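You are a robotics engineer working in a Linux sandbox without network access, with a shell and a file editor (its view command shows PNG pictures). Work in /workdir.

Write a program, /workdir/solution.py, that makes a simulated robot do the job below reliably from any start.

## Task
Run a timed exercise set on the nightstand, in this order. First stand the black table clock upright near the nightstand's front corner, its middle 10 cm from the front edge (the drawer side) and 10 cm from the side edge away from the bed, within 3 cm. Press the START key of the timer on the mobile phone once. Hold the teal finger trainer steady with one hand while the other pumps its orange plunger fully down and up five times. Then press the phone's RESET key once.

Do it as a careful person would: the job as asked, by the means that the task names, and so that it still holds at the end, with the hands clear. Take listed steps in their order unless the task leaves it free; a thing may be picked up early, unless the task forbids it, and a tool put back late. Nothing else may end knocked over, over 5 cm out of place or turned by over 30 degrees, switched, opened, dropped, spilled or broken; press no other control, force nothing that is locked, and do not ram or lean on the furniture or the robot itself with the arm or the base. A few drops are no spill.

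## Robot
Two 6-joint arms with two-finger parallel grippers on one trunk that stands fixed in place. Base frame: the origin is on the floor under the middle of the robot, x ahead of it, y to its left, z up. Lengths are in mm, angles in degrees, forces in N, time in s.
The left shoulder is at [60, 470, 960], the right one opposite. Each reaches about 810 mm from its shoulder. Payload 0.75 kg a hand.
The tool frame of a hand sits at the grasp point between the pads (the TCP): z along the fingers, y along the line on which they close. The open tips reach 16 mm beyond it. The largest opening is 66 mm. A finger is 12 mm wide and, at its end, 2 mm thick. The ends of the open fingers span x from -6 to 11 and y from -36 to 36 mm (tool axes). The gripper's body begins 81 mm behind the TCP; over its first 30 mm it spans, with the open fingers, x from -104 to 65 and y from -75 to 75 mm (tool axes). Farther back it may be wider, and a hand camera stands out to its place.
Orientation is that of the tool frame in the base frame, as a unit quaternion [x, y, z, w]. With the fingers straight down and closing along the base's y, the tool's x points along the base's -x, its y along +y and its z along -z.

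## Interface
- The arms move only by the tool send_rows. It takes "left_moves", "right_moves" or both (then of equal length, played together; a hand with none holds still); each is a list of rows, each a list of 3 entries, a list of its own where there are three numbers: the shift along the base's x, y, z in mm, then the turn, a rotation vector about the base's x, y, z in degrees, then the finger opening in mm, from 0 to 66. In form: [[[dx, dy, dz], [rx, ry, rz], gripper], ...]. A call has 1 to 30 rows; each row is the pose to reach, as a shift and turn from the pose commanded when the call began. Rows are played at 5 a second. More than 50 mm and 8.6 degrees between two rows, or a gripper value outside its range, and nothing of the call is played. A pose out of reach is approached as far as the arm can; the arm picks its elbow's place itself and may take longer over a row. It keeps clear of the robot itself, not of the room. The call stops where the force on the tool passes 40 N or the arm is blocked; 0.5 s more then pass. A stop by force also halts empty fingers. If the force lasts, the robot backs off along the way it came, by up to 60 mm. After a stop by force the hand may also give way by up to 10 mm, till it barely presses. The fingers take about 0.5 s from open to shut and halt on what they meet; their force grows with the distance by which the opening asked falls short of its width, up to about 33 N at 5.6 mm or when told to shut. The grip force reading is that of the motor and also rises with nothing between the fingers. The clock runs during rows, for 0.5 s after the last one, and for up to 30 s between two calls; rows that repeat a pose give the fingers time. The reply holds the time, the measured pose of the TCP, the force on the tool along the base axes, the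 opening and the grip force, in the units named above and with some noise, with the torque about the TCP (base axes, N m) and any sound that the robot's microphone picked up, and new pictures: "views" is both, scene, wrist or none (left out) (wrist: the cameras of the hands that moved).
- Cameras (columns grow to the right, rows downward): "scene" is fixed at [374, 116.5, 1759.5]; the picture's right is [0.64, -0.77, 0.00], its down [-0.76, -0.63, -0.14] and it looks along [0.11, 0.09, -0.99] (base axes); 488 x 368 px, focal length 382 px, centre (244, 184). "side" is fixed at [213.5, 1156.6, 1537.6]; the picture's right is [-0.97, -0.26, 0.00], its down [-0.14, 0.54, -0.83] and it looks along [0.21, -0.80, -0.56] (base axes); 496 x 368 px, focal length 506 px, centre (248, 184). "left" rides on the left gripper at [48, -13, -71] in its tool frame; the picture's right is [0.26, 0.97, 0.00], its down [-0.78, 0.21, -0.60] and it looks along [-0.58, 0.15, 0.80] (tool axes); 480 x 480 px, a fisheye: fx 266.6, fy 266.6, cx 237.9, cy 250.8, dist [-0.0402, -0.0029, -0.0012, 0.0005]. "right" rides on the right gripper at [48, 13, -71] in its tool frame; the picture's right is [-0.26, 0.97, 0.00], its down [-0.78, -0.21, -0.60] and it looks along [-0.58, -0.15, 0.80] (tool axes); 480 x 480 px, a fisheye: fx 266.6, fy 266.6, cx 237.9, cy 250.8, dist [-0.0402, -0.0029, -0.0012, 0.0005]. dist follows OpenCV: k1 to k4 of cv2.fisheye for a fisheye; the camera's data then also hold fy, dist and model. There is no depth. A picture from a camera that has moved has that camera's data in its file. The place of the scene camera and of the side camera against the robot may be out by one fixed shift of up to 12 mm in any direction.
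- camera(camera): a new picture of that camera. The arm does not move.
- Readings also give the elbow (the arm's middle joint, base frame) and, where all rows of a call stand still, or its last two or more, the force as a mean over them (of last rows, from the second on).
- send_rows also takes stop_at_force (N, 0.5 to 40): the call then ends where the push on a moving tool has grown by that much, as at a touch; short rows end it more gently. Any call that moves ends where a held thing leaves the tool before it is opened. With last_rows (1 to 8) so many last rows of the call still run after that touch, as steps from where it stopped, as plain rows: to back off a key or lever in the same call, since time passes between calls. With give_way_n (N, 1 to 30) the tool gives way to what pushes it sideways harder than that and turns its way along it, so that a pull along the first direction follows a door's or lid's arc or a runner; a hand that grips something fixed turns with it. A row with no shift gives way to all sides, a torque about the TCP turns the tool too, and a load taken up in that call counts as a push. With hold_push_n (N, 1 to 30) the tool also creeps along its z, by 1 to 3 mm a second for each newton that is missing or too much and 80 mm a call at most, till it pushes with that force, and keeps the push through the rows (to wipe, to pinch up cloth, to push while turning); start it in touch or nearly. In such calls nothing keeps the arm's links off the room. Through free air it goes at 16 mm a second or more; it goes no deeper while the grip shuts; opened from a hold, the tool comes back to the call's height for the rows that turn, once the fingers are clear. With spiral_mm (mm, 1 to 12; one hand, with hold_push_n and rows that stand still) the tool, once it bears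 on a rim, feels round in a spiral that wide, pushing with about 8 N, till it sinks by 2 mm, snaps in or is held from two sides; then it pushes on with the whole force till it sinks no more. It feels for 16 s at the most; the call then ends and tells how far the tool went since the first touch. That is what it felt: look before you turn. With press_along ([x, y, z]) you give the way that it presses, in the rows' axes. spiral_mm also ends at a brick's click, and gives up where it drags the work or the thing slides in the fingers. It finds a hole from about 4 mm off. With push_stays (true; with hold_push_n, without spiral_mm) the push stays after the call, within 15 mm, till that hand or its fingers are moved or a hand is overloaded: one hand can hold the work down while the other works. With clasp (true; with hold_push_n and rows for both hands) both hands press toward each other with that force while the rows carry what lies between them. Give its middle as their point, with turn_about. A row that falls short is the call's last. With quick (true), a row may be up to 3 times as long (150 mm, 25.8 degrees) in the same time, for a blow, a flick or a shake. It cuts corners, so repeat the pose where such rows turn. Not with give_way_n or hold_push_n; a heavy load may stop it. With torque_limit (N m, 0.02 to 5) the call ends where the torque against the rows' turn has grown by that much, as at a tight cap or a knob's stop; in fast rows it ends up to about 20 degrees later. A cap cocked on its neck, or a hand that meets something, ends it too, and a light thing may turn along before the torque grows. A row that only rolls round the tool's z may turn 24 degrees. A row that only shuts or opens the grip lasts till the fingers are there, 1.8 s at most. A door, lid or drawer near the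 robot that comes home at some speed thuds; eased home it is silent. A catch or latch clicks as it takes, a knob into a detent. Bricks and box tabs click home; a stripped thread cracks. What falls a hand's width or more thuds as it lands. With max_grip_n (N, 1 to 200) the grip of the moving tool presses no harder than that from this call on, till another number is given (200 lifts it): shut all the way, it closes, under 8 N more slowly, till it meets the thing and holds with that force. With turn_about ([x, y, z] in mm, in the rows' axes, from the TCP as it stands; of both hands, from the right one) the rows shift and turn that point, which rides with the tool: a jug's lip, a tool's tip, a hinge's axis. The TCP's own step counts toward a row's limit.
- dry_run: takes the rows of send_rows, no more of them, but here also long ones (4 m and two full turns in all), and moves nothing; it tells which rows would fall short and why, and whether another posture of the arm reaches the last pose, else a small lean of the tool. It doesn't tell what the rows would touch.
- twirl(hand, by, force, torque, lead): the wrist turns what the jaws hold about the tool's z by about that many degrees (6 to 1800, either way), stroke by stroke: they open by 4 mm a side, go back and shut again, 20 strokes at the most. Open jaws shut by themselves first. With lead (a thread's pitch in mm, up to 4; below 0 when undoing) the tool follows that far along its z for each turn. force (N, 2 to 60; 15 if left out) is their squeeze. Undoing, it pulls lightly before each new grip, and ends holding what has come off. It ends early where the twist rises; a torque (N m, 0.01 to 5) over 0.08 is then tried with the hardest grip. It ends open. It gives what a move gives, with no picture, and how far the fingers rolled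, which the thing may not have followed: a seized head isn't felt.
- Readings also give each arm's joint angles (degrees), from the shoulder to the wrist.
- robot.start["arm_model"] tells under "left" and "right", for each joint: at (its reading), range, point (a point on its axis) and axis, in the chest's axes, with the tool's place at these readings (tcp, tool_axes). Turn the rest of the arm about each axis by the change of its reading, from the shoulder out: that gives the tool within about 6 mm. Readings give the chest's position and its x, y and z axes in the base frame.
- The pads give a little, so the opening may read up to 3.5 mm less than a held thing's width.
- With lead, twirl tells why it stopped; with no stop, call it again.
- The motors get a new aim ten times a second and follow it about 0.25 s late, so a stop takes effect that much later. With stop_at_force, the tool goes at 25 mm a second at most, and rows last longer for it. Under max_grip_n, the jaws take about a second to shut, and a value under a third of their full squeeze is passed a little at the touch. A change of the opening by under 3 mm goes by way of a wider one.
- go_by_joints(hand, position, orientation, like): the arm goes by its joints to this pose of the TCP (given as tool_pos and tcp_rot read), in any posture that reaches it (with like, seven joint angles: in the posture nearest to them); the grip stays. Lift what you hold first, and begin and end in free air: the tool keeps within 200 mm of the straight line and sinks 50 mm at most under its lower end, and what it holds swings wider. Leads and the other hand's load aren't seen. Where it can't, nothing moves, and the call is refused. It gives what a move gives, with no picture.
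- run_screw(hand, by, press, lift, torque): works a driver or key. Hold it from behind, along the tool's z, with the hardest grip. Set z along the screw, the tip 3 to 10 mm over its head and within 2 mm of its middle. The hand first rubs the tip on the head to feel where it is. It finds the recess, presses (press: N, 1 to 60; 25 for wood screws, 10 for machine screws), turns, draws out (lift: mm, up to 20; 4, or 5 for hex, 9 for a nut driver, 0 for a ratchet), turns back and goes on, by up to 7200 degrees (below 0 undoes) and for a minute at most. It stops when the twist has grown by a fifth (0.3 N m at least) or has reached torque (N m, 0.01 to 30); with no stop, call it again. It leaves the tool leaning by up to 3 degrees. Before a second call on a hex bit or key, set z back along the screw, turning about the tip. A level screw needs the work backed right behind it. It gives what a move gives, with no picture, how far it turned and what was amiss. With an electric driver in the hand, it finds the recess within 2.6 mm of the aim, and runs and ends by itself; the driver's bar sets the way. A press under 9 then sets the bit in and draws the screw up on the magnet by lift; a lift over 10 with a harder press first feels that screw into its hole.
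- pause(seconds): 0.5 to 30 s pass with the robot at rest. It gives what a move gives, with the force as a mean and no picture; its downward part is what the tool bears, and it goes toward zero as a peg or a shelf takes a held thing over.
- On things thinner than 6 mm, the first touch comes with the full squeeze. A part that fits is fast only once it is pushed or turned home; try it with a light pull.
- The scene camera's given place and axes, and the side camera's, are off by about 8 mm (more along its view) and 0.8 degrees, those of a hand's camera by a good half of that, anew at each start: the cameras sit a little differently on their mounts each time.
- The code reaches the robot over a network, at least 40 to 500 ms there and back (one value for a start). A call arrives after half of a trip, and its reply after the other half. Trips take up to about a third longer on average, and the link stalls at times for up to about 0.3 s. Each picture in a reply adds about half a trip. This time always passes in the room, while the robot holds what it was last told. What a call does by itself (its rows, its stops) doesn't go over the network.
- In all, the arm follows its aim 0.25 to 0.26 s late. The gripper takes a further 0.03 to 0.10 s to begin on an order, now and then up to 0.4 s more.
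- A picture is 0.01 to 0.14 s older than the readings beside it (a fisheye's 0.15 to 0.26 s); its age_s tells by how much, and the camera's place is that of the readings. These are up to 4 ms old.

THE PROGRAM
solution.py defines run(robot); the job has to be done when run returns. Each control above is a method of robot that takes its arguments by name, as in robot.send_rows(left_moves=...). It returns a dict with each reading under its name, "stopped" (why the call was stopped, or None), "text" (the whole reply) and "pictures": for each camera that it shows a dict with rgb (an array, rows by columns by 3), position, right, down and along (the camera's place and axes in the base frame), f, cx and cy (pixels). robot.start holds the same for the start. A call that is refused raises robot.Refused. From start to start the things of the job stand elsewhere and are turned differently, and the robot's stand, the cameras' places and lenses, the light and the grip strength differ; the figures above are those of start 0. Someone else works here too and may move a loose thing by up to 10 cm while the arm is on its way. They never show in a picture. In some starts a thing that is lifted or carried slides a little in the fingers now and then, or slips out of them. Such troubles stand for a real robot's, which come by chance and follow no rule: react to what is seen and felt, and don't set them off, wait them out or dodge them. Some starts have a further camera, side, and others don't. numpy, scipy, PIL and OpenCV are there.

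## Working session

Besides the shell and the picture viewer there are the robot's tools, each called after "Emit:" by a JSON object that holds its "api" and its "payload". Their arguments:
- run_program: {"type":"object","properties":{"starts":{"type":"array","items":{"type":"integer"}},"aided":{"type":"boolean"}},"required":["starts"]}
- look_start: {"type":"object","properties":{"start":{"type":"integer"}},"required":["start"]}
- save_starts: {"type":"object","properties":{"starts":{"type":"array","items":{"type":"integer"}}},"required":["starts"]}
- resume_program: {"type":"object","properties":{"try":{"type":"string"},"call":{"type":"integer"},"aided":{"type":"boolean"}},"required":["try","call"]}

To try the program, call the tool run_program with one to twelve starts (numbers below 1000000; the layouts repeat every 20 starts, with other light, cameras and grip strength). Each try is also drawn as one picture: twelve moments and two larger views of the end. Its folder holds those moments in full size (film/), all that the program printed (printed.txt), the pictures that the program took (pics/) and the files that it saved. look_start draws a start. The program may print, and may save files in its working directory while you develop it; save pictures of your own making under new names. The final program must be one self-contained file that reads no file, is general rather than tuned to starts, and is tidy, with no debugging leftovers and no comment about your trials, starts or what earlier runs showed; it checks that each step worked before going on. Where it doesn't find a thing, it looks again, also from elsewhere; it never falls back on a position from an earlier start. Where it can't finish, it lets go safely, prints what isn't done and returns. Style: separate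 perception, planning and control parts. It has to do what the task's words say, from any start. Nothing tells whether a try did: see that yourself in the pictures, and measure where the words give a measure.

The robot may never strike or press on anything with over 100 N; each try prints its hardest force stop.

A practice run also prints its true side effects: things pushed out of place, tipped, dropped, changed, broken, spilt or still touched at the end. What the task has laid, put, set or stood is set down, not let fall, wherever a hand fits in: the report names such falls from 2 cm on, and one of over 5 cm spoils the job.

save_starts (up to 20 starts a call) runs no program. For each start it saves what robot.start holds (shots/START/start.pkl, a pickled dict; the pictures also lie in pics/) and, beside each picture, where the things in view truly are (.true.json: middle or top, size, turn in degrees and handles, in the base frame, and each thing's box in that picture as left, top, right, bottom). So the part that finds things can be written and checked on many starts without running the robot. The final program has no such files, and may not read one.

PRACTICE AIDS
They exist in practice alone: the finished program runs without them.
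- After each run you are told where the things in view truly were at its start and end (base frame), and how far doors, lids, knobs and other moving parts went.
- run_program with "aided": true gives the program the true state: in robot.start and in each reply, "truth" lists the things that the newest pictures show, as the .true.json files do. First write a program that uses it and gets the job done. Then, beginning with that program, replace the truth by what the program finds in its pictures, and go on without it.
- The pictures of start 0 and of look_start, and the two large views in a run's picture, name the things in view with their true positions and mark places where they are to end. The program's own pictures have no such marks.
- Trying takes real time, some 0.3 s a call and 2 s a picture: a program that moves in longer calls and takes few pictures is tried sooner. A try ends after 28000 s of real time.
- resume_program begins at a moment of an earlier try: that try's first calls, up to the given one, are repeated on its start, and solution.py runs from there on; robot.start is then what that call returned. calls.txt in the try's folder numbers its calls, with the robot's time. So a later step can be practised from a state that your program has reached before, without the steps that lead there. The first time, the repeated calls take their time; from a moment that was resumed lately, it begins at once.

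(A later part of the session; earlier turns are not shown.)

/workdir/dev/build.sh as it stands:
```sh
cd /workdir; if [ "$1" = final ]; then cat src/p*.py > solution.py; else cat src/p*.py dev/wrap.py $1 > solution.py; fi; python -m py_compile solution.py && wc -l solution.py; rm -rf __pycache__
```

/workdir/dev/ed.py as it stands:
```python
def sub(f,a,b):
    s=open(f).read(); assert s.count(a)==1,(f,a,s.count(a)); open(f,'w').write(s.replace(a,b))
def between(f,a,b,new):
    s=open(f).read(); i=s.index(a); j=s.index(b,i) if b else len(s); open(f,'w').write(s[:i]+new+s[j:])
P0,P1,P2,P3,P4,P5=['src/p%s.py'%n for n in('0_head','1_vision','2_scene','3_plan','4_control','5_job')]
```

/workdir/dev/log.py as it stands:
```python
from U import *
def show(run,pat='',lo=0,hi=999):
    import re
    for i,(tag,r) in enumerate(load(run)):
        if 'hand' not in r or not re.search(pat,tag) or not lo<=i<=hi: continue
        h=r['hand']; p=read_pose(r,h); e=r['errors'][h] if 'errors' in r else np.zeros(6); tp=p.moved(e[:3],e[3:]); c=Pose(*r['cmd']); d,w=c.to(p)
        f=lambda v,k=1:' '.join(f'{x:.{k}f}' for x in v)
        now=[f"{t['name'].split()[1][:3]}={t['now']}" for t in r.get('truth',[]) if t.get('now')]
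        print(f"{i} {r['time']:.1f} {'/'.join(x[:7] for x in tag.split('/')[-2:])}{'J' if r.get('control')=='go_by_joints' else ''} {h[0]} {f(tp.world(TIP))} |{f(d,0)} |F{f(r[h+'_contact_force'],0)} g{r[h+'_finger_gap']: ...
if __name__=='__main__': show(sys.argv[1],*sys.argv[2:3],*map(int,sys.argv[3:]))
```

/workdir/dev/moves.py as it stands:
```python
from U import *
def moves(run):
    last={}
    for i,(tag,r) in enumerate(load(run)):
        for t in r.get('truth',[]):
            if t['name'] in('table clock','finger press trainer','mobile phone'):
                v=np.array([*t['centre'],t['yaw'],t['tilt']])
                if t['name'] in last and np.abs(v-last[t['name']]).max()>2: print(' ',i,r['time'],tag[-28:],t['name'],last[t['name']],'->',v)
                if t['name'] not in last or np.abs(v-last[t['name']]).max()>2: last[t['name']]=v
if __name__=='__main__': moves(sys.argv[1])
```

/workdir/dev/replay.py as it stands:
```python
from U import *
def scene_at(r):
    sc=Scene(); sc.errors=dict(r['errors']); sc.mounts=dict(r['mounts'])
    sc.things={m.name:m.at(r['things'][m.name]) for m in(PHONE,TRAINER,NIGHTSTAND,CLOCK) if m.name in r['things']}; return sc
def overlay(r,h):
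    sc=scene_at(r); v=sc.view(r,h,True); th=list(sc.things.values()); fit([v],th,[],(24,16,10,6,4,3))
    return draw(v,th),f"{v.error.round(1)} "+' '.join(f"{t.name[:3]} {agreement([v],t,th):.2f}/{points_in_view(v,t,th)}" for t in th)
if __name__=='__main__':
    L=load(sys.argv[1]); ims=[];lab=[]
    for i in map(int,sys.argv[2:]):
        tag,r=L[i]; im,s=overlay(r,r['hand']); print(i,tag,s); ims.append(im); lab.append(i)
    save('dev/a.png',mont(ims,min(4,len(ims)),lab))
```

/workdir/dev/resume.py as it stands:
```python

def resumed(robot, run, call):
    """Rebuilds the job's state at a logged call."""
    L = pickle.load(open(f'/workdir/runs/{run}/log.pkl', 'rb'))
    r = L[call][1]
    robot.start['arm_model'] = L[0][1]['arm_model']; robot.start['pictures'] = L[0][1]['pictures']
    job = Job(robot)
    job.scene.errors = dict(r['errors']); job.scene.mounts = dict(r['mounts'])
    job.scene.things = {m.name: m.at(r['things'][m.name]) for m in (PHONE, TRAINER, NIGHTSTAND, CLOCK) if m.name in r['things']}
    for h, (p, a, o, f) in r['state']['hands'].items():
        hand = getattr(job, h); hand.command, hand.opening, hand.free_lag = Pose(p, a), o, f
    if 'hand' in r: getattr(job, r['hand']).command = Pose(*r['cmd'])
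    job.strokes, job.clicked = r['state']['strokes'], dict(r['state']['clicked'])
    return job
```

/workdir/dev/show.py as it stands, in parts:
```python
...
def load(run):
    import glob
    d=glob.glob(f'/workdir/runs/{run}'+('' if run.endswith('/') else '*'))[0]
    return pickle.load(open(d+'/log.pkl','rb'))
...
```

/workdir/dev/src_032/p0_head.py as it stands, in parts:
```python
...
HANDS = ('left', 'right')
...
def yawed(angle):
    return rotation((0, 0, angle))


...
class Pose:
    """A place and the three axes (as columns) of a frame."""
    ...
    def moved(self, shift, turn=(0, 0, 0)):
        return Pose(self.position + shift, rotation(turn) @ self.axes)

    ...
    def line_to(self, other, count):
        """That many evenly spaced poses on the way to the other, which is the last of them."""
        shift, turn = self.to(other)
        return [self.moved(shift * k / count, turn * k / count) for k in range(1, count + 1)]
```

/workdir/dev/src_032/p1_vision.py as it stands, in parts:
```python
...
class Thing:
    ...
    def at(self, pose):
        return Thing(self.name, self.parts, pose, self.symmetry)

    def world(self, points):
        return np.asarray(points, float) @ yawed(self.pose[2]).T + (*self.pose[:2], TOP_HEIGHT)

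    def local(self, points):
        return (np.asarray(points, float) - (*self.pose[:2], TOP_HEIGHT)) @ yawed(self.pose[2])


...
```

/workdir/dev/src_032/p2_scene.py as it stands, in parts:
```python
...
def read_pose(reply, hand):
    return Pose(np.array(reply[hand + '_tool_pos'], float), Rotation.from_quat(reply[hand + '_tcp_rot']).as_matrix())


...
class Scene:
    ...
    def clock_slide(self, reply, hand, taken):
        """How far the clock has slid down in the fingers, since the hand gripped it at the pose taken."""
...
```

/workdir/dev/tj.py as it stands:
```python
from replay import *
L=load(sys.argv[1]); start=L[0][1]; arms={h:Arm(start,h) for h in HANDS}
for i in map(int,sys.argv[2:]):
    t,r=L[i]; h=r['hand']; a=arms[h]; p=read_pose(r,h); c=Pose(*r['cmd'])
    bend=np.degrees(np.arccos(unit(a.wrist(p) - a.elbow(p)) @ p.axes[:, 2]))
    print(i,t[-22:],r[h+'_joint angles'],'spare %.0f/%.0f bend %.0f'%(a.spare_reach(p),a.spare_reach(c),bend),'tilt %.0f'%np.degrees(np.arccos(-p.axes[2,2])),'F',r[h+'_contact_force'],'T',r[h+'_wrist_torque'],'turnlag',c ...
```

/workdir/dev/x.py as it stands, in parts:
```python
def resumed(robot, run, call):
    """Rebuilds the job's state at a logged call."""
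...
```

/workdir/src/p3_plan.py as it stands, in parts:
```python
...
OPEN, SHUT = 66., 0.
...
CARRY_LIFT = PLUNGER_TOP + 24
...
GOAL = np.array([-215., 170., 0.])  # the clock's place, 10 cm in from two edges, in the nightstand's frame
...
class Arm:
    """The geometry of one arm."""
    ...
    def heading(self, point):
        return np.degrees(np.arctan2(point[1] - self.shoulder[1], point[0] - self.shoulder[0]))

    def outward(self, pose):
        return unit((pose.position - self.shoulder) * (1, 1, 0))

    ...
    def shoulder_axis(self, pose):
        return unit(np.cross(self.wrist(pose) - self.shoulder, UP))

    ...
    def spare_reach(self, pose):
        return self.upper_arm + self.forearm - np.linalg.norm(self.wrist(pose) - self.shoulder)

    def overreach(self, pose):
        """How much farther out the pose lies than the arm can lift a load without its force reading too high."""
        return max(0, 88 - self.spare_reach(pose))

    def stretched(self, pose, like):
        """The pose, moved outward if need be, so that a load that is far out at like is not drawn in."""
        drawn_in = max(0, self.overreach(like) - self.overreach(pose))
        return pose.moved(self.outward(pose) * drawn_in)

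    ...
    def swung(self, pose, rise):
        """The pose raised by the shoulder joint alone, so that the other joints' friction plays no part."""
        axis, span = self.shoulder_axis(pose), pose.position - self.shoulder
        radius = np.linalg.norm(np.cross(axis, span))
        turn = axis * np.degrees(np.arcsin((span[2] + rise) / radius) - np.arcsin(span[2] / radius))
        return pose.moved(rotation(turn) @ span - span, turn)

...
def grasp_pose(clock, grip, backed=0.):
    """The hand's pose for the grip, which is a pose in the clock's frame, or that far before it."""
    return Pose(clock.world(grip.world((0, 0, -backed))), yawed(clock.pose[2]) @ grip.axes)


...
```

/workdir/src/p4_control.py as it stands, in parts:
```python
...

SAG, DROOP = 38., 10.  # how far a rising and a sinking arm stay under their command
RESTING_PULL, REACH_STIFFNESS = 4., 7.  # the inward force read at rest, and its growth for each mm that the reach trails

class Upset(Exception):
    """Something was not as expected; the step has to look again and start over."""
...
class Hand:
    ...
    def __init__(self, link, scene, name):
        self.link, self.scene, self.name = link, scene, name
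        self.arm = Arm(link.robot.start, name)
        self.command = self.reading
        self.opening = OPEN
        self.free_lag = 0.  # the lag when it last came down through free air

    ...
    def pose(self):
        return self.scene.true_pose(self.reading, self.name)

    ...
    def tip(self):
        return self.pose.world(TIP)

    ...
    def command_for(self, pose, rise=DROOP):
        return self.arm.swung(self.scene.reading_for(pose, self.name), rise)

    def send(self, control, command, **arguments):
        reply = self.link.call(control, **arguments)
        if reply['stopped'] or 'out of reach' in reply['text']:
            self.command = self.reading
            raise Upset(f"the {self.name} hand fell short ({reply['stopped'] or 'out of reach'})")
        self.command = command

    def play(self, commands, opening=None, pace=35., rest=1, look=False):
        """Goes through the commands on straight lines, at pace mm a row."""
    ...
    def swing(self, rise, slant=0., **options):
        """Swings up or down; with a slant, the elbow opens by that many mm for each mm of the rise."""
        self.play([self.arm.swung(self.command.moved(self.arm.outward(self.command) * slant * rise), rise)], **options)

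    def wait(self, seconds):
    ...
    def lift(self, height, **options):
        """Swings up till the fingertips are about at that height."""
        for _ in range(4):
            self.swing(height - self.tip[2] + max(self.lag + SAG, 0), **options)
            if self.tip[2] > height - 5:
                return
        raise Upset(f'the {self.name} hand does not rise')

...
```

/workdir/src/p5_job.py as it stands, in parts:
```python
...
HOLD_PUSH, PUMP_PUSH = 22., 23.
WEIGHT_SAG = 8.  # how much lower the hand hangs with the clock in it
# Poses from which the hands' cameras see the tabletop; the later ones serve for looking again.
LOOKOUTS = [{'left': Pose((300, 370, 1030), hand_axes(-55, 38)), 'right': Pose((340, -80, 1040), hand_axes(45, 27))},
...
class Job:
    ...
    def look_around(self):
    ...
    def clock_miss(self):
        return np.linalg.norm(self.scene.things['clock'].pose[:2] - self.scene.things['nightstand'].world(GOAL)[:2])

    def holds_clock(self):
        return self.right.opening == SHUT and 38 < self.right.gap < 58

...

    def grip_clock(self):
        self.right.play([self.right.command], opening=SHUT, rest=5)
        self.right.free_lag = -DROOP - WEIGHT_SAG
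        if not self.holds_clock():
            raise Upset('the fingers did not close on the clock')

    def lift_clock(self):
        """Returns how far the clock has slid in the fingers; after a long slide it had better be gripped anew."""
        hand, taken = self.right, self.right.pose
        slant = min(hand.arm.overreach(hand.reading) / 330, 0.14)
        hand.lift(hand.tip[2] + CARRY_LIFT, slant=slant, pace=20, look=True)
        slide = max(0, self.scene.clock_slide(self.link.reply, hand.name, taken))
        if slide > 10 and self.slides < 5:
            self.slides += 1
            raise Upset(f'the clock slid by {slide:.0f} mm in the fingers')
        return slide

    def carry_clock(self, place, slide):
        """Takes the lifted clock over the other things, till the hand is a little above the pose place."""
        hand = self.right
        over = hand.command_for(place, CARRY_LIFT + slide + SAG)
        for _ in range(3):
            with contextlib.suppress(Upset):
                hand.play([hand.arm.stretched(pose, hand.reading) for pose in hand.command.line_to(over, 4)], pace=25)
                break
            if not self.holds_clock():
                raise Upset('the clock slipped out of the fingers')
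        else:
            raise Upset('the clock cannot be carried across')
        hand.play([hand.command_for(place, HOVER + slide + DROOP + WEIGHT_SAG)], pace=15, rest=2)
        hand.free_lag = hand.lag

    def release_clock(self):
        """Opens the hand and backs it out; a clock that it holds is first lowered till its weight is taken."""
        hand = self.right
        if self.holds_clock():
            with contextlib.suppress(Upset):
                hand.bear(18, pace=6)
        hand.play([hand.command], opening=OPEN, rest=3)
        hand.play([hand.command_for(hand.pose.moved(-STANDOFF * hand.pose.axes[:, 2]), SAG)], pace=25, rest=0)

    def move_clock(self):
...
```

```bash
cd /workdir; python dev/log.py 034_start61/ 'clock'; python dev/moves.py 034_start61/; python dev/tj.py 034_start61/ 1 2 3 4 19 20 21 22 23 24 25
```

```text
1 82.3 lift/swing r 584.5 52.2 828.1 |-8 -7 -74 |F13 17 -16 g48    P
2 83.9 lift/swing r 592.2 58.6 855.0 |-4 -5 -82 |F12 14 -18 g48    P
3 85.2 lift/swing r 591.2 59.3 854.9 |-6 -6 -90 |F6 6 -1 g48  stopped in row 2 (right hand): the force on the tool passed its limit at 40 N (the reading  P
4 86.4 release/bear r 591.3 59.2 854.0 |0 -0 -1 |F6 8 -1 g48    
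5 88.1 _run/release r 591.3 59.5 854.0 |0 0 -1 |F13 15 0 g66    
6 89.9 _run/release r 543.4 28.2 929.0 |5 1 -12 |F17 21 -2 g66    
15 106.4 approac/travelJ r 483.0 6.4 896.1 |-2 2 -3 |F2 3 5 g66    
16 107.6 approac/travel r 483.2 5.8 895.5 |-2 1 -4 |F2 3 4 g66    P
17 109.6 move_cl/approac r 536.0 32.6 834.0 |-4 -2 -11 |F-14 -14 7 g66    P
18 112.2 move_cl/approac r 602.5 70.4 802.7 |-4 -3 -13 |F-14 -14 11 g66    
19 114.3 move_cl/grip_cl r 603.0 71.2 802.5 |-4 -2 -13 |F-13 -12 11 g48    
20 116.5 lift/swing r 620.7 92.0 879.5 |-5 -1 -50 |F-4 -7 -5 g48    P
21 117.7 lift/swing r 624.1 93.2 893.9 |-3 -1 -47 |F-5 -8 -0 g48    P
22 121.4 move_cl/carry_c r 403.0 239.5 873.8 |-1 -4 -58 |F1 1 -10 g48    
23 122.7 move_cl/carry_c r 399.6 229.5 844.9 |21 38 -8 |F-6 -21 4 g48  stopped in row 3 (right hand): the force on the tool passed its limit at 40 N (the reading  
24 123.8 release/bear r 399.8 228.9 844.2 |1 2 -1 |F5 13 -6 g48    
25 125.6 move_cl/release r 399.6 229.0 844.2 |1 2 -1 |F4 9 -4 g66    
26 127.2 move_cl/release r 350.3 183.5 903.1 |3 4 -6 |F8 22 -7 g66    
  1 82.3 _run/lift_clock/lift/swing table clock [ 563.   26.  802. -149.    0.] -> [ 579.   42.  854. -149.    4.]
  2 83.9 _run/lift_clock/lift/swing table clock [ 579.   42.  854. -149.    4.] -> [ 586.   48.  881. -149.    6.]
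  5 88.1 _run/release_clock table clock [ 586.   48.  881. -149.    6.] -> [ 594.   60.  802. -149.    0.]
  20 116.5 _clock/lift_clock/lift/swing table clock [ 594.   60.  802. -149.    0.] -> [ 613.   82.  880. -149.    6.]
  21 117.7 _clock/lift_clock/lift/swing table clock [ 613.   82.  880. -149.    6.] -> [ 616.   83.  895. -149.    7.]
  22 121.4 _run/move_clock/carry_clock table clock [ 616.   83.  895. -149.    7.] -> [ 395.  226.  869. -136.    7.]
  23 122.7 _run/move_clock/carry_clock table clock [ 395.  226.  869. -136.    7.] -> [ 391.  216.  835. -136.    6.]
  25 125.6 run/move_clock/release_clock table clock [ 391.  216.  835. -136.    6.] -> [ 397.  226.  802. -142.    0.]
1 /lift_clock/lift/swing [47.9, 59.6, 0.0, 47.0, -25.8, 25.8, 32.6] spare 29/27 bend 26 tilt 51 F [13.1, 16.8, -16.1] T [-0.2, 0.27, -0.15] turnlag [-4.5  4.3 -0.2]
2 /lift_clock/lift/swing [47.8, 59.4, 0.0, 43.2, -24.9, 27.6, 31.4] spare 23/23 bend 28 tilt 53 F [12.4, 14.3, -18.2] T [0.23, -0.25, 0.15] turnlag [-5.1  4.6 -0.3]
3 /lift_clock/lift/swing [47.9, 59.4, 0.0, 43.2, -24.3, 27.6, 31.0] spare 23/22 bend 28 tilt 53 F [5.8, 6.1, -1.4] T [-0.02, -0.01, 0.03] turnlag [-5.4  5.3 -0.3]
4 run/release_clock/bear [47.8, 59.4, 0.0, 43.2, -24.3, 27.6, 31.0] spare 23/23 bend 28 tilt 53 F [6.5, 7.7, -0.6] T [0.03, 0.1, -0.03] turnlag [0. 0. 0.]
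19 /move_clock/grip_clock [49.2, 66.8, 0.0, 48.0, 86.3, -18.4, -81.0] spare 31/30 bend 18 tilt 68 F [-12.7, -12.2, 11.2] T [-0.15, 0.11, -0.27] turnlag [-0.9  1.  -0.1]
20 /lift_clock/lift/swing [49.2, 66.4, 0.0, 37.1, 103.2, -18.5, -99.0] spare 16/14 bend 19 tilt 73 F [-3.8, -7.2, -4.7] T [0.08, -0.05, 0.41] turnlag [-3.   2.9  0.3]
21 /lift_clock/lift/swing [49.1, 66.3, 0.0, 35.2, 106.4, -18.9, -102.3] spare 13/12 bend 19 tilt 74 F [-4.9, -7.8, -0.5] T [0.17, 0.07, 0.36] turnlag [-2.8  2.8  0.1]
22 move_clock/carry_clock [70.4, 66.7, 0.0, 36.9, 103.5, -25.8, -95.7] spare 15/14 bend 26 tilt 72 F [1.3, 1.4, -10.4] T [0.12, 0.01, 0.47] turnlag [-4.3  1.7 -0. ]
23 move_clock/carry_clock [70.4, 66.4, 0.0, 41.7, 98.9, -25.6, -89.8] spare 21/65 bend 26 tilt 70 F [-6.4, -20.6, 3.6] T [0.05, 0.05, 0.46] turnlag [-0.1  0.9 -0.4]
24 ock/release_clock/bear [70.4, 66.5, 0.0, 41.9, 98.1, -25.7, -88.6] spare 22/24 bend 26 tilt 70 F [5.3, 13.1, -6.2] T [0.09, 0.16, 0.23] turnlag [ 0.3  0.1 -0.3]
25 ve_clock/release_clock [70.5, 66.5, 0.0, 42.1, 97.2, -25.7, -88.2] spare 22/24 bend 26 tilt 70 F [4.0, 8.8, -3.6] T [0.09, 0.22, 0.27] turnlag [ 0.3 -0.3 -0.2]
```

```bash
cd /workdir; cat > dev/tsh.py <<'E'
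from replay import *
def load_of(a,r,h):
    p=read_pose(r,h); ax=a.shoulder_axis(p); span=p.position-a.shoulder
    return (ax@(np.cross(span,r[h+'_contact_force'])+1000*np.array(r[h+'_wrist_torque'])))/np.linalg.norm(span[:2]),np.linalg.norm(span[:2])
if __name__=='__main__':
  L=load(sys.argv[1]); arms={h:Arm(load(sys.argv[2])[0][1],h) for h in HANDS}
  for i,(t,r) in enumerate(L):
    if 'hand' not in r or not int(sys.argv[3])<=i<=int(sys.argv[4]): continue
    h=r['hand']; a=arms[h]; p=read_pose(r,h); c=Pose(*r['cmd']); j=r[h+'_joint angles']
    print(i,t[-14:],'sh %.1f el %.1f z %.0f spare %.0f lag %.0f load %.1f r %.0f'%(j[1],j[3],p.position[2],a.spare_reach(p),p.position[2]-c.position[2],*load_of(a,r,h)),np.round(r[h+'_contact_force']),'STOP' if r['stopped'] else '')
E
python dev/tsh.py 033_start61/ 032_start61/ 0 26; python dev/tsh.py 034_start61/ 032_start61/ 0 5; python dev/tsh.py 032_start61/ 032_start61/ 15 25; python dev/tsh.py 032_start67/ 032_start67/ 15 27;  python dev/tsh.py 032_start42/ 032_start42/ 15 27
```

```text
1 _run/back sh 59.7 el 55.6 z 796 spare 45 lag -13 load -0.2 r 703 [-18. -21.   6.] 
2 _run sh 59.5 el 55.6 z 797 spare 45 lag -138 load -1.9 r 702 [-12. -16.   2.] STOP
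3 _run/back sh 59.4 el 55.3 z 802 spare 44 lag -7 load -5.4 r 705 [-14. -19.  -1.] 
4 _run sh 59.3 el 54.8 z 805 spare 44 lag -129 load -2.2 r 706 [-1. -1. -2.] STOP
5 _run/back sh 59.3 el 55.2 z 804 spare 44 lag -6 load -3.3 r 705 [-15. -19.   2.] 
6 _run sh 59.1 el 49.6 z 840 spare 34 lag -95 load 1.8 r 723 [ 8. 10.  0.] STOP
7 _run/back sh 59.0 el 56.0 z 802 spare 46 lag -7 load -4.5 r 703 [-14. -19.   0.] 
8 _run sh 58.5 el 49.9 z 845 spare 35 lag -89 load 0.5 r 722 [ 6.  8. -1.] STOP
9 _run/back sh 58.6 el 55.8 z 808 spare 45 lag -1 load -3.6 r 705 [-18. -23.   2.] 
10 _run sh 58.4 el 55.9 z 809 spare 46 lag -125 load -2.2 r 705 [-6. -7. -1.] STOP
11 _run/back sh 58.6 el 55.3 z 811 spare 44 lag 2 load -1.3 r 707 [-15. -21.   4.] 
12 _run sh 58.1 el 43.1 z 894 spare 23 lag -40 load -8.6 r 740 [ 18.  22. -10.] 
13 _run sh 58.1 el 44.9 z 883 spare 26 lag -51 load -4.3 r 736 [-16. -22.  -2.] STOP
14 _run/back sh 58.4 el 55.7 z 811 spare 45 lag 2 load -5.0 r 705 [-16. -19.  -0.] 
15 _run sh 57.9 el 44.2 z 889 spare 25 lag -45 load -13.3 r 738 [ 10.  12. -14.] 
16 _run sh 57.9 el 46.1 z 877 spare 28 lag -57 load -4.2 r 734 [-16. -20.  -2.] STOP
17 _run/back sh 63.8 el 44.0 z 816 spare 25 lag 6 load -3.9 r 727 [-22. -28.   3.] 
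18 _run sh 63.7 el 42.3 z 827 spare 22 lag -107 load 1.1 r 732 [ 8. 10. -1.] STOP
19 _run/back sh 64.1 el 44.3 z 809 spare 25 lag -0 load -4.0 r 725 [-23. -27.   3.] 
20 _run sh 64.1 el 44.0 z 811 spare 24 lag -123 load 0.6 r 726 [ 8.  9. -2.] STOP
21 _run/back sh 64.3 el 43.9 z 810 spare 25 lag 1 load -3.1 r 726 [-23. -27.   4.] 
22 _run sh 63.7 el 33.3 z 885 spare 11 lag -49 load -12.3 r 750 [ 11.  11. -14.] 
23 _run sh 63.7 el 35.3 z 871 spare 14 lag -63 load -2.9 r 746 [-15. -19.  -0.] STOP
24 _run/back sh 64.1 el 44.7 z 809 spare 26 lag -1 load -5.6 r 726 [-18. -22.  -0.] 
25 _run sh 63.4 el 33.7 z 887 spare 12 lag -47 load -14.7 r 752 [  4.   5. -16.] 
26 _run sh 63.4 el 35.2 z 877 spare 13 lag -57 load -5.0 r 748 [-21. -25.  -2.] STOP
1 ock/lift/swing sh 59.6 el 47.0 z 849 spare 29 lag -74 load -13.3 r 728 [ 13.  17. -16.] 
2 ock/lift/swing sh 59.4 el 43.2 z 876 spare 23 lag -82 load -15.6 r 737 [ 12.  14. -18.] 
3 ock/lift/swing sh 59.4 el 43.2 z 876 spare 23 lag -90 load -0.4 r 737 [ 6.  6. -1.] STOP
4 ase_clock/bear sh 59.4 el 43.2 z 875 spare 24 lag -1 load 0.5 r 737 [ 6.  8. -1.] 
5 /release_clock sh 59.4 el 43.3 z 875 spare 23 lag -1 load 1.9 r 737 [13. 15.  0.] 
15 h_clock/travel sh 24.3 el 96.2 z 930 spare 159 lag -2 load 5.1 r 586 [1. 4. 5.] 
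16 h_clock/travel sh 24.3 el 96.2 z 929 spare 160 lag -3 load 4.3 r 585 [-1.  3.  5.] 
17 approach_clock sh 40.4 el 84.3 z 843 spare 119 lag -10 load 1.9 r 628 [-12. -14.   5.] 
18 approach_clock sh 57.1 el 62.7 z 787 spare 60 lag -12 load 1.7 r 686 [-14. -19.   7.] 
19 ock/grip_clock sh 57.1 el 62.6 z 787 spare 60 lag -12 load 2.5 r 686 [ -7. -10.   5.] 
20 ock/lift/swing sh 51.1 el 62.8 z 858 spare 61 lag -55 load -12.1 r 699 [  0.  -1. -12.] 
21 ock/lift/swing sh 49.8 el 62.7 z 875 spare 60 lag -55 load -10.8 r 702 [  6.   6. -12.] 
22 ase_clock/bear sh 51.3 el 62.6 z 856 spare 60 lag -19 load 0.6 r 699 [-11. -15.   3.] 
23 ase_clock/bear sh 51.5 el 62.6 z 855 spare 60 lag -1 load 6.4 r 700 [-8. -7.  8.] 
24 /release_clock sh 51.5 el 62.5 z 855 spare 60 lag -1 load -0.1 r 700 [-3. -5.  0.] 
25 /release_clock sh 34.7 el 82.9 z 912 spare 115 lag -30 load -4.3 r 640 [13. 15. -6.] 
15 h_clock/travel sh 24.6 el 99.6 z 920 spare 172 lag -2 load 4.5 r 578 [0. 4. 4.] 
16 h_clock/travel sh 24.6 el 99.8 z 919 spare 173 lag -3 load 3.9 r 577 [1. 4. 4.] 
17 approach_clock sh 40.2 el 87.5 z 839 spare 130 lag -10 load 3.7 r 623 [-10. -10.   7.] 
18 approach_clock sh 57.2 el 64.9 z 784 spare 66 lag -12 load 4.6 r 687 [ -9. -10.   8.] 
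19 ock/grip_clock sh 57.3 el 64.8 z 784 spare 65 lag -12 load 4.5 r 687 [-6. -6.  8.] 
20 ock/lift/swing sh 51.4 el 64.7 z 856 spare 65 lag -54 load -10.3 r 702 [  3.   2. -11.] 
21 ock/lift/swing sh 50.3 el 64.5 z 870 spare 65 lag -56 load -11.9 r 704 [ -1.  -2. -12.] 
22 ck/carry_clock sh 53.5 el 54.6 z 890 spare 43 lag -21 load -0.1 r 727 [ -9. -27.   2.] 
23 ck/carry_clock sh 59.7 el 54.5 z 813 spare 43 lag -20 load 0.0 r 716 [ -7. -24.   5.] 
24 ase_clock/bear sh 60.4 el 55.4 z 800 spare 45 lag -15 load 2.2 r 712 [ 0. -3.  2.] 
25 ase_clock/bear sh 61.5 el 55.4 z 786 spare 45 lag -17 load 0.9 r 708 [ -4. -13.   4.] 
26 ase_clock/bear sh 61.7 el 55.6 z 783 spare 45 lag -5 load 6.8 r 708 [-2. -5.  8.] 
27 /release_clock sh 61.7 el 55.6 z 783 spare 45 lag -5 load 1.0 r 708 [2. 4. 0.] 
15 h_clock/travel sh 19.1 el 126.4 z 894 spare 281 lag -3 load 6.7 r 502 [2. 3. 7.] 
16 h_clock/travel sh 19.2 el 126.5 z 893 spare 281 lag -3 load 3.9 r 501 [-1. -1.  4.] 
17 approach_clock sh 34.6 el 112.2 z 830 spare 220 lag -6 load 3.1 r 554 [-8. -9.  5.] 
18 approach_clock sh 48.8 el 92.3 z 786 spare 145 lag -8 load 3.5 r 624 [-10.  -9.   7.] 
19 ock/grip_clock sh 48.9 el 92.1 z 785 spare 145 lag -8 load 4.8 r 625 [-6. -3.  6.] 
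20 ock/lift/swing sh 41.2 el 92.5 z 865 spare 146 lag -46 load -12.9 r 640 [ -1.  -1. -13.] 
21 ock/lift/swing sh 40.6 el 92.4 z 872 spare 145 lag -46 load -12.5 r 641 [  1.   2. -13.] 
22 ck/carry_clock sh 53.3 el 61.7 z 891 spare 58 lag -20 load 1.6 r 720 [ -6. -19.   4.] 
23 ck/carry_clock sh 59.5 el 61.6 z 815 spare 58 lag -19 load 2.6 r 709 [ -5. -14.   6.] 
24 ase_clock/bear sh 60.6 el 61.5 z 802 spare 57 lag -14 load 2.6 r 706 [-0. -2.  3.] 
25 ase_clock/bear sh 61.7 el 61.6 z 790 spare 57 lag -13 load 2.3 r 704 [2. 1. 2.] 
26 ase_clock/bear sh 62.2 el 61.6 z 784 spare 58 lag -6 load 6.9 r 702 [ -3. -10.   9.] 
27 ase_clock/bear sh 62.3 el 61.5 z 784 spare 58 lag -1 load 6.2 r 702 [2. 1. 6.] 
```

```bash
cd /workdir; cat > dev/e2.py <<'E'

def _run(robot):
    job = resumed(robot, '032_start61', 39); h = job.right
    base = h.command
    out = h.arm.outward(h.reading)
    def say(*a): print(*a, 'sh/el', job.link.reply['right_joint angles'][1::2][:2], 'spare %.0f tip %.0f lag %.0f t %.1f' % (h.arm.spare_reach(h.reading), h.tip[2], h.lag, job.link.reply['time']), np.round(job.link.reply['right_contact_force']), flush=True)
    def J(name, c):
        try:
            h.send('go_by_joints', c, hand='right', position=c.position.tolist(), orientation=Rotation.from_matrix(c.axes).as_quat().tolist(), like=[*job.link.reply['right_joint angles'], 0][:7]); say(name, 'ok')
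        except (Upset, robot.Refused) as e: say(name, str(e)[:150])
    say('start')
    for extra in (0, 0, 15, 25):
        b = base.moved(extra * out)
        J('down', h.arm.swung(b, 12))
        J('lift %d' % extra, h.arm.swung(b, 125))
        J('in', h.arm.swung(b.moved(-40 * out), 125))
        J('out', h.arm.swung(b, 100))
E
cat dev/resume.py dev/e2.py > dev/x.py; sh dev/build.sh dev/x.py
```

```text
1346 solution.py
```

Emit:
{"api": "resume_program", "payload": {"try": "032_start61", "call": 39, "aided": true}}

```text
start 61: the program ran to its end; ended at 100 s after 16 calls; force stops 8, the hardest at 40 N; side effects: clock is still touched; picture: runs/035_start61/film.png
truly, at the start (base frame, mm): table clock middle [551.0, 15.0, 802.0], turned -149.0 degrees; nightstand top top [523.0, 297.0, 735.0], turned -135.0 degrees; phone start key middle [565.0, 137.0, 745.0], slid to -0.0 (shut 0.0, open 1.0); finger press trainer middle [433.0, 47.0, 752.0], turned -131.0 degrees; trainer plunger middle [433.0, 47.0, 788.0], slid to -0.0 (shut 0.0, open 15.0); phone reset key middle [584.0, 157.0, 745.0], slid to -0.0 (shut 0.0, open 1.0); mobile phone middle [537.0, 184.0, 740.0], turned -45.0 degrees; bedside lamp switch middle [673.0, 232.0, 782.0], slid to -0.0 (shut 0.0, open 4.0); bedside lamp middle [764.0, 212.0, 1132.0], turned -135.0 degrees
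truly, at the end (base frame, mm): table clock middle [587.0, 49.0, 853.0], turned -149.0 degrees; nightstand top top [523.0, 297.0, 735.0], turned -135.0 degrees; phone start key middle [565.0, 137.0, 745.0], slid to -0.0 (shut 0.0, open 1.0); finger press trainer middle [433.0, 47.0, 752.0], turned -131.0 degrees; trainer plunger middle [433.0, 47.0, 788.0], slid to -0.0 (shut 0.0, open 15.0); phone reset key middle [584.0, 157.0, 745.0], slid to -0.0 (shut 0.0, open 1.0); mobile phone middle [537.0, 184.0, 740.0], turned -45.0 degrees; bedside lamp switch middle [673.0, 232.0, 782.0], slid to -0.0 (shut 0.0, open 4.0); bedside lamp middle [764.0, 212.0, 1132.0], turned -135.0 degrees; top nightstand drawer middle [586.0, 253.0, 600.0], slid to 0.0 (shut 0.0, open 330.0); bedside lamp plug middle [912.0, -20.0, 600.0], turned -135.0 degrees
truly, parts that move: phone start key slides from 0 (shut) to 1 (open) mm: -0 at the start, -0 to -0 on the way, -0 at the end; trainer plunger slides from 0 (shut) to 15 (open) mm: -0 at the start, -0 to -0 on the way, -0 at the end; phone reset key slides from 0 (shut) to 1 (open) mm: -0 at the start, -0 to -0 on the way, -0 at the end; bedside lamp switch slides from 0 (shut) to 4 (open) mm: -0 at the start, -0 to -0 on the way, -0 at the end; top nightstand drawer slides from 0 (shut) to 330 (open) mm: 0 at the start, 0 to 0 on the way, 0 at the end
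start sh/el [59.9, 55.0] spare 44 tip 775 lag -13 t 80.2 [-12. -13.   5.]
down ok sh/el [59.9, 54.8] spare 43 tip 776 lag -24 t 81.2 [-2. -3. -1.]
lift 0 the right hand fell short (stopped (right hand): the force on the tool passed its limit at 40 N (the readings are from after the stop); the commanded  sh/el [59.9, 54.8] spare 43 tip 775 lag 0 t 82.5 [-12. -15.   1.]
in the right hand fell short (stopped (right hand): the force on the tool passed its limit at 40 N (the readings are from after the stop); the commanded  sh/el [55.8, 62.6] spare 60 tip 779 lag 0 t 83.8 [-14. -19.   3.]
out ok sh/el [55.2, 55.3] spare 44 tip 831 lag -58 t 84.9 [ -2.  -3. -13.]
down ok sh/el [59.1, 55.2] spare 44 tip 784 lag -16 t 86.0 [-5. -5.  3.]
lift 0 the right hand fell short (stopped (right hand): the force on the tool passed its limit at 40 N (the readings are from after the stop); the commanded  sh/el [59.1, 55.1] spare 44 tip 783 lag 0 t 87.4 [-2. -3. -2.]
in the right hand fell short (stopped (right hand): the force on the tool passed its limit at 40 N (the readings are from after the stop); the commanded  sh/el [55.7, 62.4] spare 59 tip 782 lag 0 t 88.7 [-13. -17.   3.]
out ok sh/el [55.1, 55.6] spare 45 tip 831 lag -57 t 89.8 [ -1.  -3. -11.]
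down ok sh/el [63.3, 47.3] spare 30 tip 779 lag -21 t 91.0 [-22. -26.   4.]
lift 15 the right hand fell short (stopped (right hand): the force on the tool passed its limit at 40 N (the readings are from after the stop); the commanded  sh/el [63.3, 46.6] spare 29 tip 782 lag 0 t 92.5 [ 9. 10. -2.]
in the right hand fell short (stopped (right hand): the force on the tool passed its limit at 40 N (the readings are from after the stop); the commanded  sh/el [59.8, 54.2] spare 42 tip 781 lag 0 t 93.8 [-16. -21.   3.]
out ok sh/el [59.5, 47.3] spare 30 tip 828 lag -61 t 94.9 [ -1.  -2. -12.]
down ok sh/el [66.6, 40.7] spare 20 tip 778 lag -22 t 96.1 [-24. -28.   4.]
lift 25 the right hand fell short (stopped (right hand): the force on the tool passed its limit at 40 N (the readings are from after the stop); the commanded  sh/el [66.8, 39.7] spare 19 tip 781 lag 0 t 97.4 [10. 12. -3.]
in the right hand fell short (stopped (right hand): the force on the tool passed its limit at 40 N (the readings are from after the stop); the commanded  sh/el [63.3, 47.4] spare 30 tip 779 lag 0 t 98.7 [-19. -24.   1.]
out ok sh/el [63.3, 39.9] spare 19 tip 825 lag -63 t 99.8 [ -1.  -3. -11.]
```

```bash
cd /workdir
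python - <<'E'
import sys; sys.path.insert(0,'dev')
from ed import *
sub(P4,'''SAG, DROOP = 38., 10.  # how far a rising and a sinking arm stay under their command
''','''SAG, REST_SAG, DROOP = 38., 20., 10.  # how far a rising, a resting and a sinking arm stay under their command
''')
sub(P4,'''        self.command = self.reading
        self.opening = OPEN
''','''        self.command = self.arm.swung(self.reading, REST_SAG)
        self.opening = OPEN
''')
sub(P4,'''            self.command = self.reading
            raise''','''            self.command = self.arm.swung(self.reading, REST_SAG)
            raise''')
sub(P4,'''        self.play([self.arm.swung(self.command.moved(self.arm.outward(self.command) * slant * rise), rise)], **options)
''','''        outward, steps = self.arm.outward(self.command), np.linspace(0, rise, int(abs(rise) / 50) + 2)[1:]
        self.play([self.arm.swung(self.command.moved(outward * slant * step), step) for step in steps], **options)
''')
between(P5,'    def grip_clock','    def release_clock','''    def grip_clock(self):
        self.right.play([self.right.command], opening=SHUT, rest=5)
        self.right.free_lag = -DROOP - WEIGHT_SAG
        if not self.holds_clock():
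            raise Upset('the fingers did not close on the clock')

    def move_loaded(self, move):
        """Takes a move up again after a stop: far out, the joints' friction alone can read as a great force."""
        for _ in range(4):
            with contextlib.suppress(Upset):
                return move()
            if not self.holds_clock():
                raise Upset('the clock slipped out of the fingers')
        raise Upset('the hand does not get on with the clock')

    def lift_clock(self):
        """Returns how far the clock has slid in the fingers; after a long slide it had better be gripped anew."""
        hand, taken = self.right, self.right.pose
        height, slant = hand.tip[2] + CARRY_LIFT, min(hand.arm.overreach(hand.reading) / 330, 0.14)
        self.move_loaded(lambda: hand.lift(height, slant=slant, pace=20, look=True))
        slide = max(0, self.scene.clock_slide(self.link.reply, hand.name, taken))
        if slide > 10 and self.slides < 5:
            self.slides += 1
            raise Upset(f'the clock slid by {slide:.0f} mm in the fingers')
        return slide

    def carry_clock(self, place, slide):
        """Takes the lifted clock over the other things, till the hand is a little above the pose place."""
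        hand = self.right
        over = hand.command_for(place, CARRY_LIFT + slide + SAG)
        near = hand.command_for(place, SETTING_GAP + slide + DROOP + WEIGHT_SAG)
        self.move_loaded(lambda: hand.play([hand.arm.stretched(pose, hand.reading) for pose in hand.command.line_to(over, 4)], pace=25))
        self.move_loaded(lambda: hand.play([near], pace=15, rest=2))

''')
sub(P5,'''WEIGHT_SAG = 8.  # how much lower the hand hangs with the clock in it
''','''WEIGHT_SAG = 9.  # how much lower the hand hangs with the clock in it
SETTING_GAP = 20.  # from this height the clock is set down by feel
''')
E
cat > dev/e2.py <<'E'

def _run(robot):
    job = resumed(robot, '032_start61', 39); h = job.right
    clock = job.scene.things['clock']
    grip = Pose(clock.local(h.pose.position), yawed(-clock.pose[2]) @ h.pose.axes)
    goal = job.scene.things['nightstand'].world(GOAL)
    placed = clock.at((*goal[:2], h.arm.heading(goal)))
    h.free_lag = -18
    try:
        slide = job.lift_clock(); job.carry_clock(grasp_pose(placed, grip), slide)
    except Upset as e: print(e)
    job.release_clock(); job.look_around(); print(job.clock_miss())
    for k in range(2):
        try: job.move_clock()
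        except (Upset, Failure) as e: print(e)
        job.look_around(); print(job.clock_miss())
E
cat dev/resume.py dev/e2.py > dev/x.py; sh dev/build.sh dev/x.py
```

```text
1349 solution.py
```

Emit:
{"api": "resume_program", "payload": {"try": "032_start61", "call": 39, "aided": true}}

```text
start 61: the program ran to its end; ended at 196 s after 63 calls; force stops 1, the hardest at 40 N; side effects: none; picture: runs/036_start61/film.png
truly, at the start (base frame, mm): table clock middle [551.0, 15.0, 802.0], turned -149.0 degrees; nightstand top top [523.0, 297.0, 735.0], turned -135.0 degrees; phone start key middle [565.0, 137.0, 745.0], slid to -0.0 (shut 0.0, open 1.0); finger press trainer middle [433.0, 47.0, 752.0], turned -131.0 degrees; trainer plunger middle [433.0, 47.0, 788.0], slid to -0.0 (shut 0.0, open 15.0); phone reset key middle [584.0, 157.0, 745.0], slid to -0.0 (shut 0.0, open 1.0); mobile phone middle [537.0, 184.0, 740.0], turned -45.0 degrees; bedside lamp switch middle [673.0, 232.0, 782.0], slid to -0.0 (shut 0.0, open 4.0); bedside lamp middle [764.0, 212.0, 1132.0], turned -135.0 degrees
truly, at the end (base frame, mm): table clock middle [368.0, 172.0, 802.0], turned -125.0 degrees; nightstand top top [523.0, 297.0, 735.0], turned -135.0 degrees; phone start key middle [565.0, 137.0, 745.0], slid to -0.0 (shut 0.0, open 1.0); finger press trainer middle [433.0, 47.0, 752.0], turned -131.0 degrees; trainer plunger middle [433.0, 47.0, 788.0], slid to -0.0 (shut 0.0, open 15.0); phone reset key middle [584.0, 157.0, 745.0], slid to -0.0 (shut 0.0, open 1.0); mobile phone middle [537.0, 184.0, 740.0], turned -45.0 degrees
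truly, parts that move: phone start key slides from 0 (shut) to 1 (open) mm: -0 at the start, -0 to -0 on the way, -0 at the end; trainer plunger slides from 0 (shut) to 15 (open) mm: -0 at the start, -0 to -0 on the way, -0 at the end; phone reset key slides from 0 (shut) to 1 (open) mm: -0 at the start, -0 to -0 on the way, -0 at the end; bedside lamp switch slides from 0 (shut) to 4 (open) mm: -0 at the start, -0 to -0 on the way, -0 at the end; top nightstand drawer slides from 0 (shut) to 330 (open) mm: 0 at the start, 0 to 0 on the way, 0 at the end
1.9679627599153826
10.420306478945822
9.24239288515149
```

```bash
cd /workdir; python dev/tsh.py 036_start61/ 032_start61/ 0 99 | grep -v 'travel\|withd\|approach'; python dev/moves.py 036_start61/
```

```text
1 da>/lift/swing sh 59.6 el 46.4 z 853 spare 29 lag -70 load -14.9 r 729 [  1.   2. -16.] 
2 da>/lift/swing sh 59.4 el 43.5 z 873 spare 24 lag -80 load -14.3 r 736 [ 14.  16. -17.] 
3 da>/lift/swing sh 59.4 el 43.3 z 875 spare 24 lag -89 load -0.5 r 737 [10. 11. -2.] STOP
4 da>/lift/swing sh 59.2 el 40.8 z 892 spare 20 lag -30 load -6.3 r 741 [-17. -22.  -4.] 
5 oaded/<lambda> sh 59.5 el 41.1 z 887 spare 21 lag -35 load -4.5 r 745 [-1. -2. -5.] 
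6 oaded/<lambda> sh 59.8 el 54.1 z 802 spare 42 lag -34 load -1.8 r 710 [12. 22. -7.] 
7 ase_clock/bear sh 59.8 el 54.6 z 799 spare 43 lag -3 load 2.0 r 708 [-12. -23.   7.] 
8 /release_clock sh 60.2 el 54.3 z 795 spare 43 lag -7 load 2.0 r 707 [ -5. -11.   5.] 
9 /release_clock sh 42.1 el 77.4 z 859 spare 98 lag -29 load -2.5 r 653 [10. 21. -5.] 
23 ock/grip_clock sh 55.9 el 71.6 z 825 spare 82 lag -11 load 4.1 r 706 [ -7. -16.   8.] 
24 da>/lift/swing sh 50.7 el 70.9 z 892 spare 80 lag -59 load -12.5 r 717 [  0.  -3. -13.] 
25 da>/lift/swing sh 49.1 el 70.7 z 912 spare 80 lag -58 load -12.6 r 719 [ -0.  -3. -12.] 
26 oaded/<lambda> sh 49.1 el 70.6 z 913 spare 80 lag -37 load -6.8 r 716 [ 6.  7. -7.] 
27 oaded/<lambda> sh 54.4 el 70.9 z 848 spare 80 lag -16 load 1.5 r 709 [-4. -7.  2.] 
28 ase_clock/bear sh 55.7 el 70.9 z 832 spare 80 lag -17 load 2.5 r 706 [-1. -5.  4.] 
29 ase_clock/bear sh 56.4 el 70.9 z 824 spare 80 lag -9 load 5.1 r 704 [ -6. -11.   8.] 
30 ase_clock/bear sh 56.5 el 70.8 z 824 spare 80 lag -2 load 7.0 r 704 [1. 1. 8.] 
31 /release_clock sh 56.8 el 70.9 z 819 spare 80 lag -6 load 5.5 r 703 [-1.  3.  4.] 
32 /release_clock sh 41.8 el 94.5 z 857 spare 153 lag -30 load -6.2 r 633 [ 7. 17. -9.] 
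46 ock/grip_clock sh 60.4 el 68.3 z 796 spare 74 lag -12 load 4.1 r 706 [ -9. -18.   8.] 
47 da>/lift/swing sh 55.5 el 66.9 z 864 spare 70 lag -58 load -12.4 r 722 [ -3.  -3. -12.] 
48 da>/lift/swing sh 54.3 el 66.6 z 882 spare 69 lag -60 load -12.4 r 725 [ -2.  -3. -12.] 
49 oaded/<lambda> sh 54.3 el 66.6 z 883 spare 69 lag -39 load -6.8 r 725 [ 6. 12. -8.] 
50 oaded/<lambda> sh 58.4 el 68.5 z 820 spare 74 lag -15 load 2.9 r 711 [1. 3. 3.] 
51 ase_clock/bear sh 59.5 el 68.5 z 805 spare 74 lag -16 load 1.7 r 708 [-0. -5.  3.] 
52 ase_clock/bear sh 59.7 el 68.5 z 805 spare 74 lag -2 load 6.6 r 708 [-1. -2.  8.] 
53 /release_clock sh 60.2 el 68.6 z 799 spare 75 lag -8 load 4.8 r 707 [-0.  0.  5.] 
54 /release_clock sh 45.0 el 93.3 z 836 spare 149 lag -31 load -6.4 r 636 [ 8. 16. -9.] 
  1 82.3 e_loaded/<lambda>/lift/swing table clock [ 563.   26.  802. -149.    0.] -> [ 580.   43.  858. -149.    4.]
  2 83.8 e_loaded/<lambda>/lift/swing table clock [ 580.   43.  858. -149.    4.] -> [ 584.   48.  878. -149.    6.]
  3 85.6 e_loaded/<lambda>/lift/swing table clock [ 584.   48.  878. -149.    6.] -> [ 585.   49.  881. -149.    6.]
  4 87.0 e_loaded/<lambda>/lift/swing table clock [ 585.   49.  881. -149.    6.] -> [ 588.   52.  898. -149.    7.]
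  5 90.7 y_clock/move_loaded/<lambda> table clock [ 588.   52.  898. -149.    7.] -> [ 390.  198.  891. -116.    6.]
  6 93.2 y_clock/move_loaded/<lambda> table clock [ 390.  198.  891. -116.    6.] -> [ 373.  167.  806. -115.    1.]
  7 95.4 _run/release_clock/bear table clock [ 373.  167.  806. -115.    1.] -> [ 373.  166.  803. -115.    1.]
  24 128.8 e_loaded/<lambda>/lift/swing table clock [ 373.  166.  803. -115.    1.] -> [ 380.  177.  869. -115.    5.]
  25 130.0 e_loaded/<lambda>/lift/swing table clock [ 380.  177.  869. -115.    5.] -> [ 381.  180.  890. -116.    7.]
  26 132.1 y_clock/move_loaded/<lambda> table clock [ 381.  180.  890. -116.    7.] -> [ 371.  182.  893. -124.    8.]
  27 134.4 y_clock/move_loaded/<lambda> table clock [ 371.  182.  893. -124.    8.] -> [ 367.  174.  827. -124.    3.]
  28 136.0 ove_clock/release_clock/bear table clock [ 367.  174.  827. -124.    3.] -> [ 366.  170.  811. -124.    2.]
  29 137.6 ove_clock/release_clock/bear table clock [ 366.  170.  811. -124.    2.] -> [ 365.  169.  803. -124.    1.]
  47 174.5 e_loaded/<lambda>/lift/swing table clock [ 365.  169.  803. -124.    1.] -> [ 372.  183.  870. -125.    5.]
  48 175.7 e_loaded/<lambda>/lift/swing table clock [ 372.  183.  870. -125.    5.] -> [ 373.  186.  888. -125.    7.]
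  50 180.3 y_clock/move_loaded/<lambda> table clock [ 373.  186.  888. -125.    7.] -> [ 367.  173.  821. -125.    5.]
  51 181.8 ove_clock/release_clock/bear table clock [ 367.  173.  821. -125.    5.] -> [ 367.  169.  806. -125.    4.]
  53 185.2 run/move_clock/release_clock table clock [ 367.  169.  806. -125.    4.] -> [ 368.  172.  802. -125.    0.]
```

```bash
cd /workdir; sh dev/build.sh
```

```text
1319 solution.py
```

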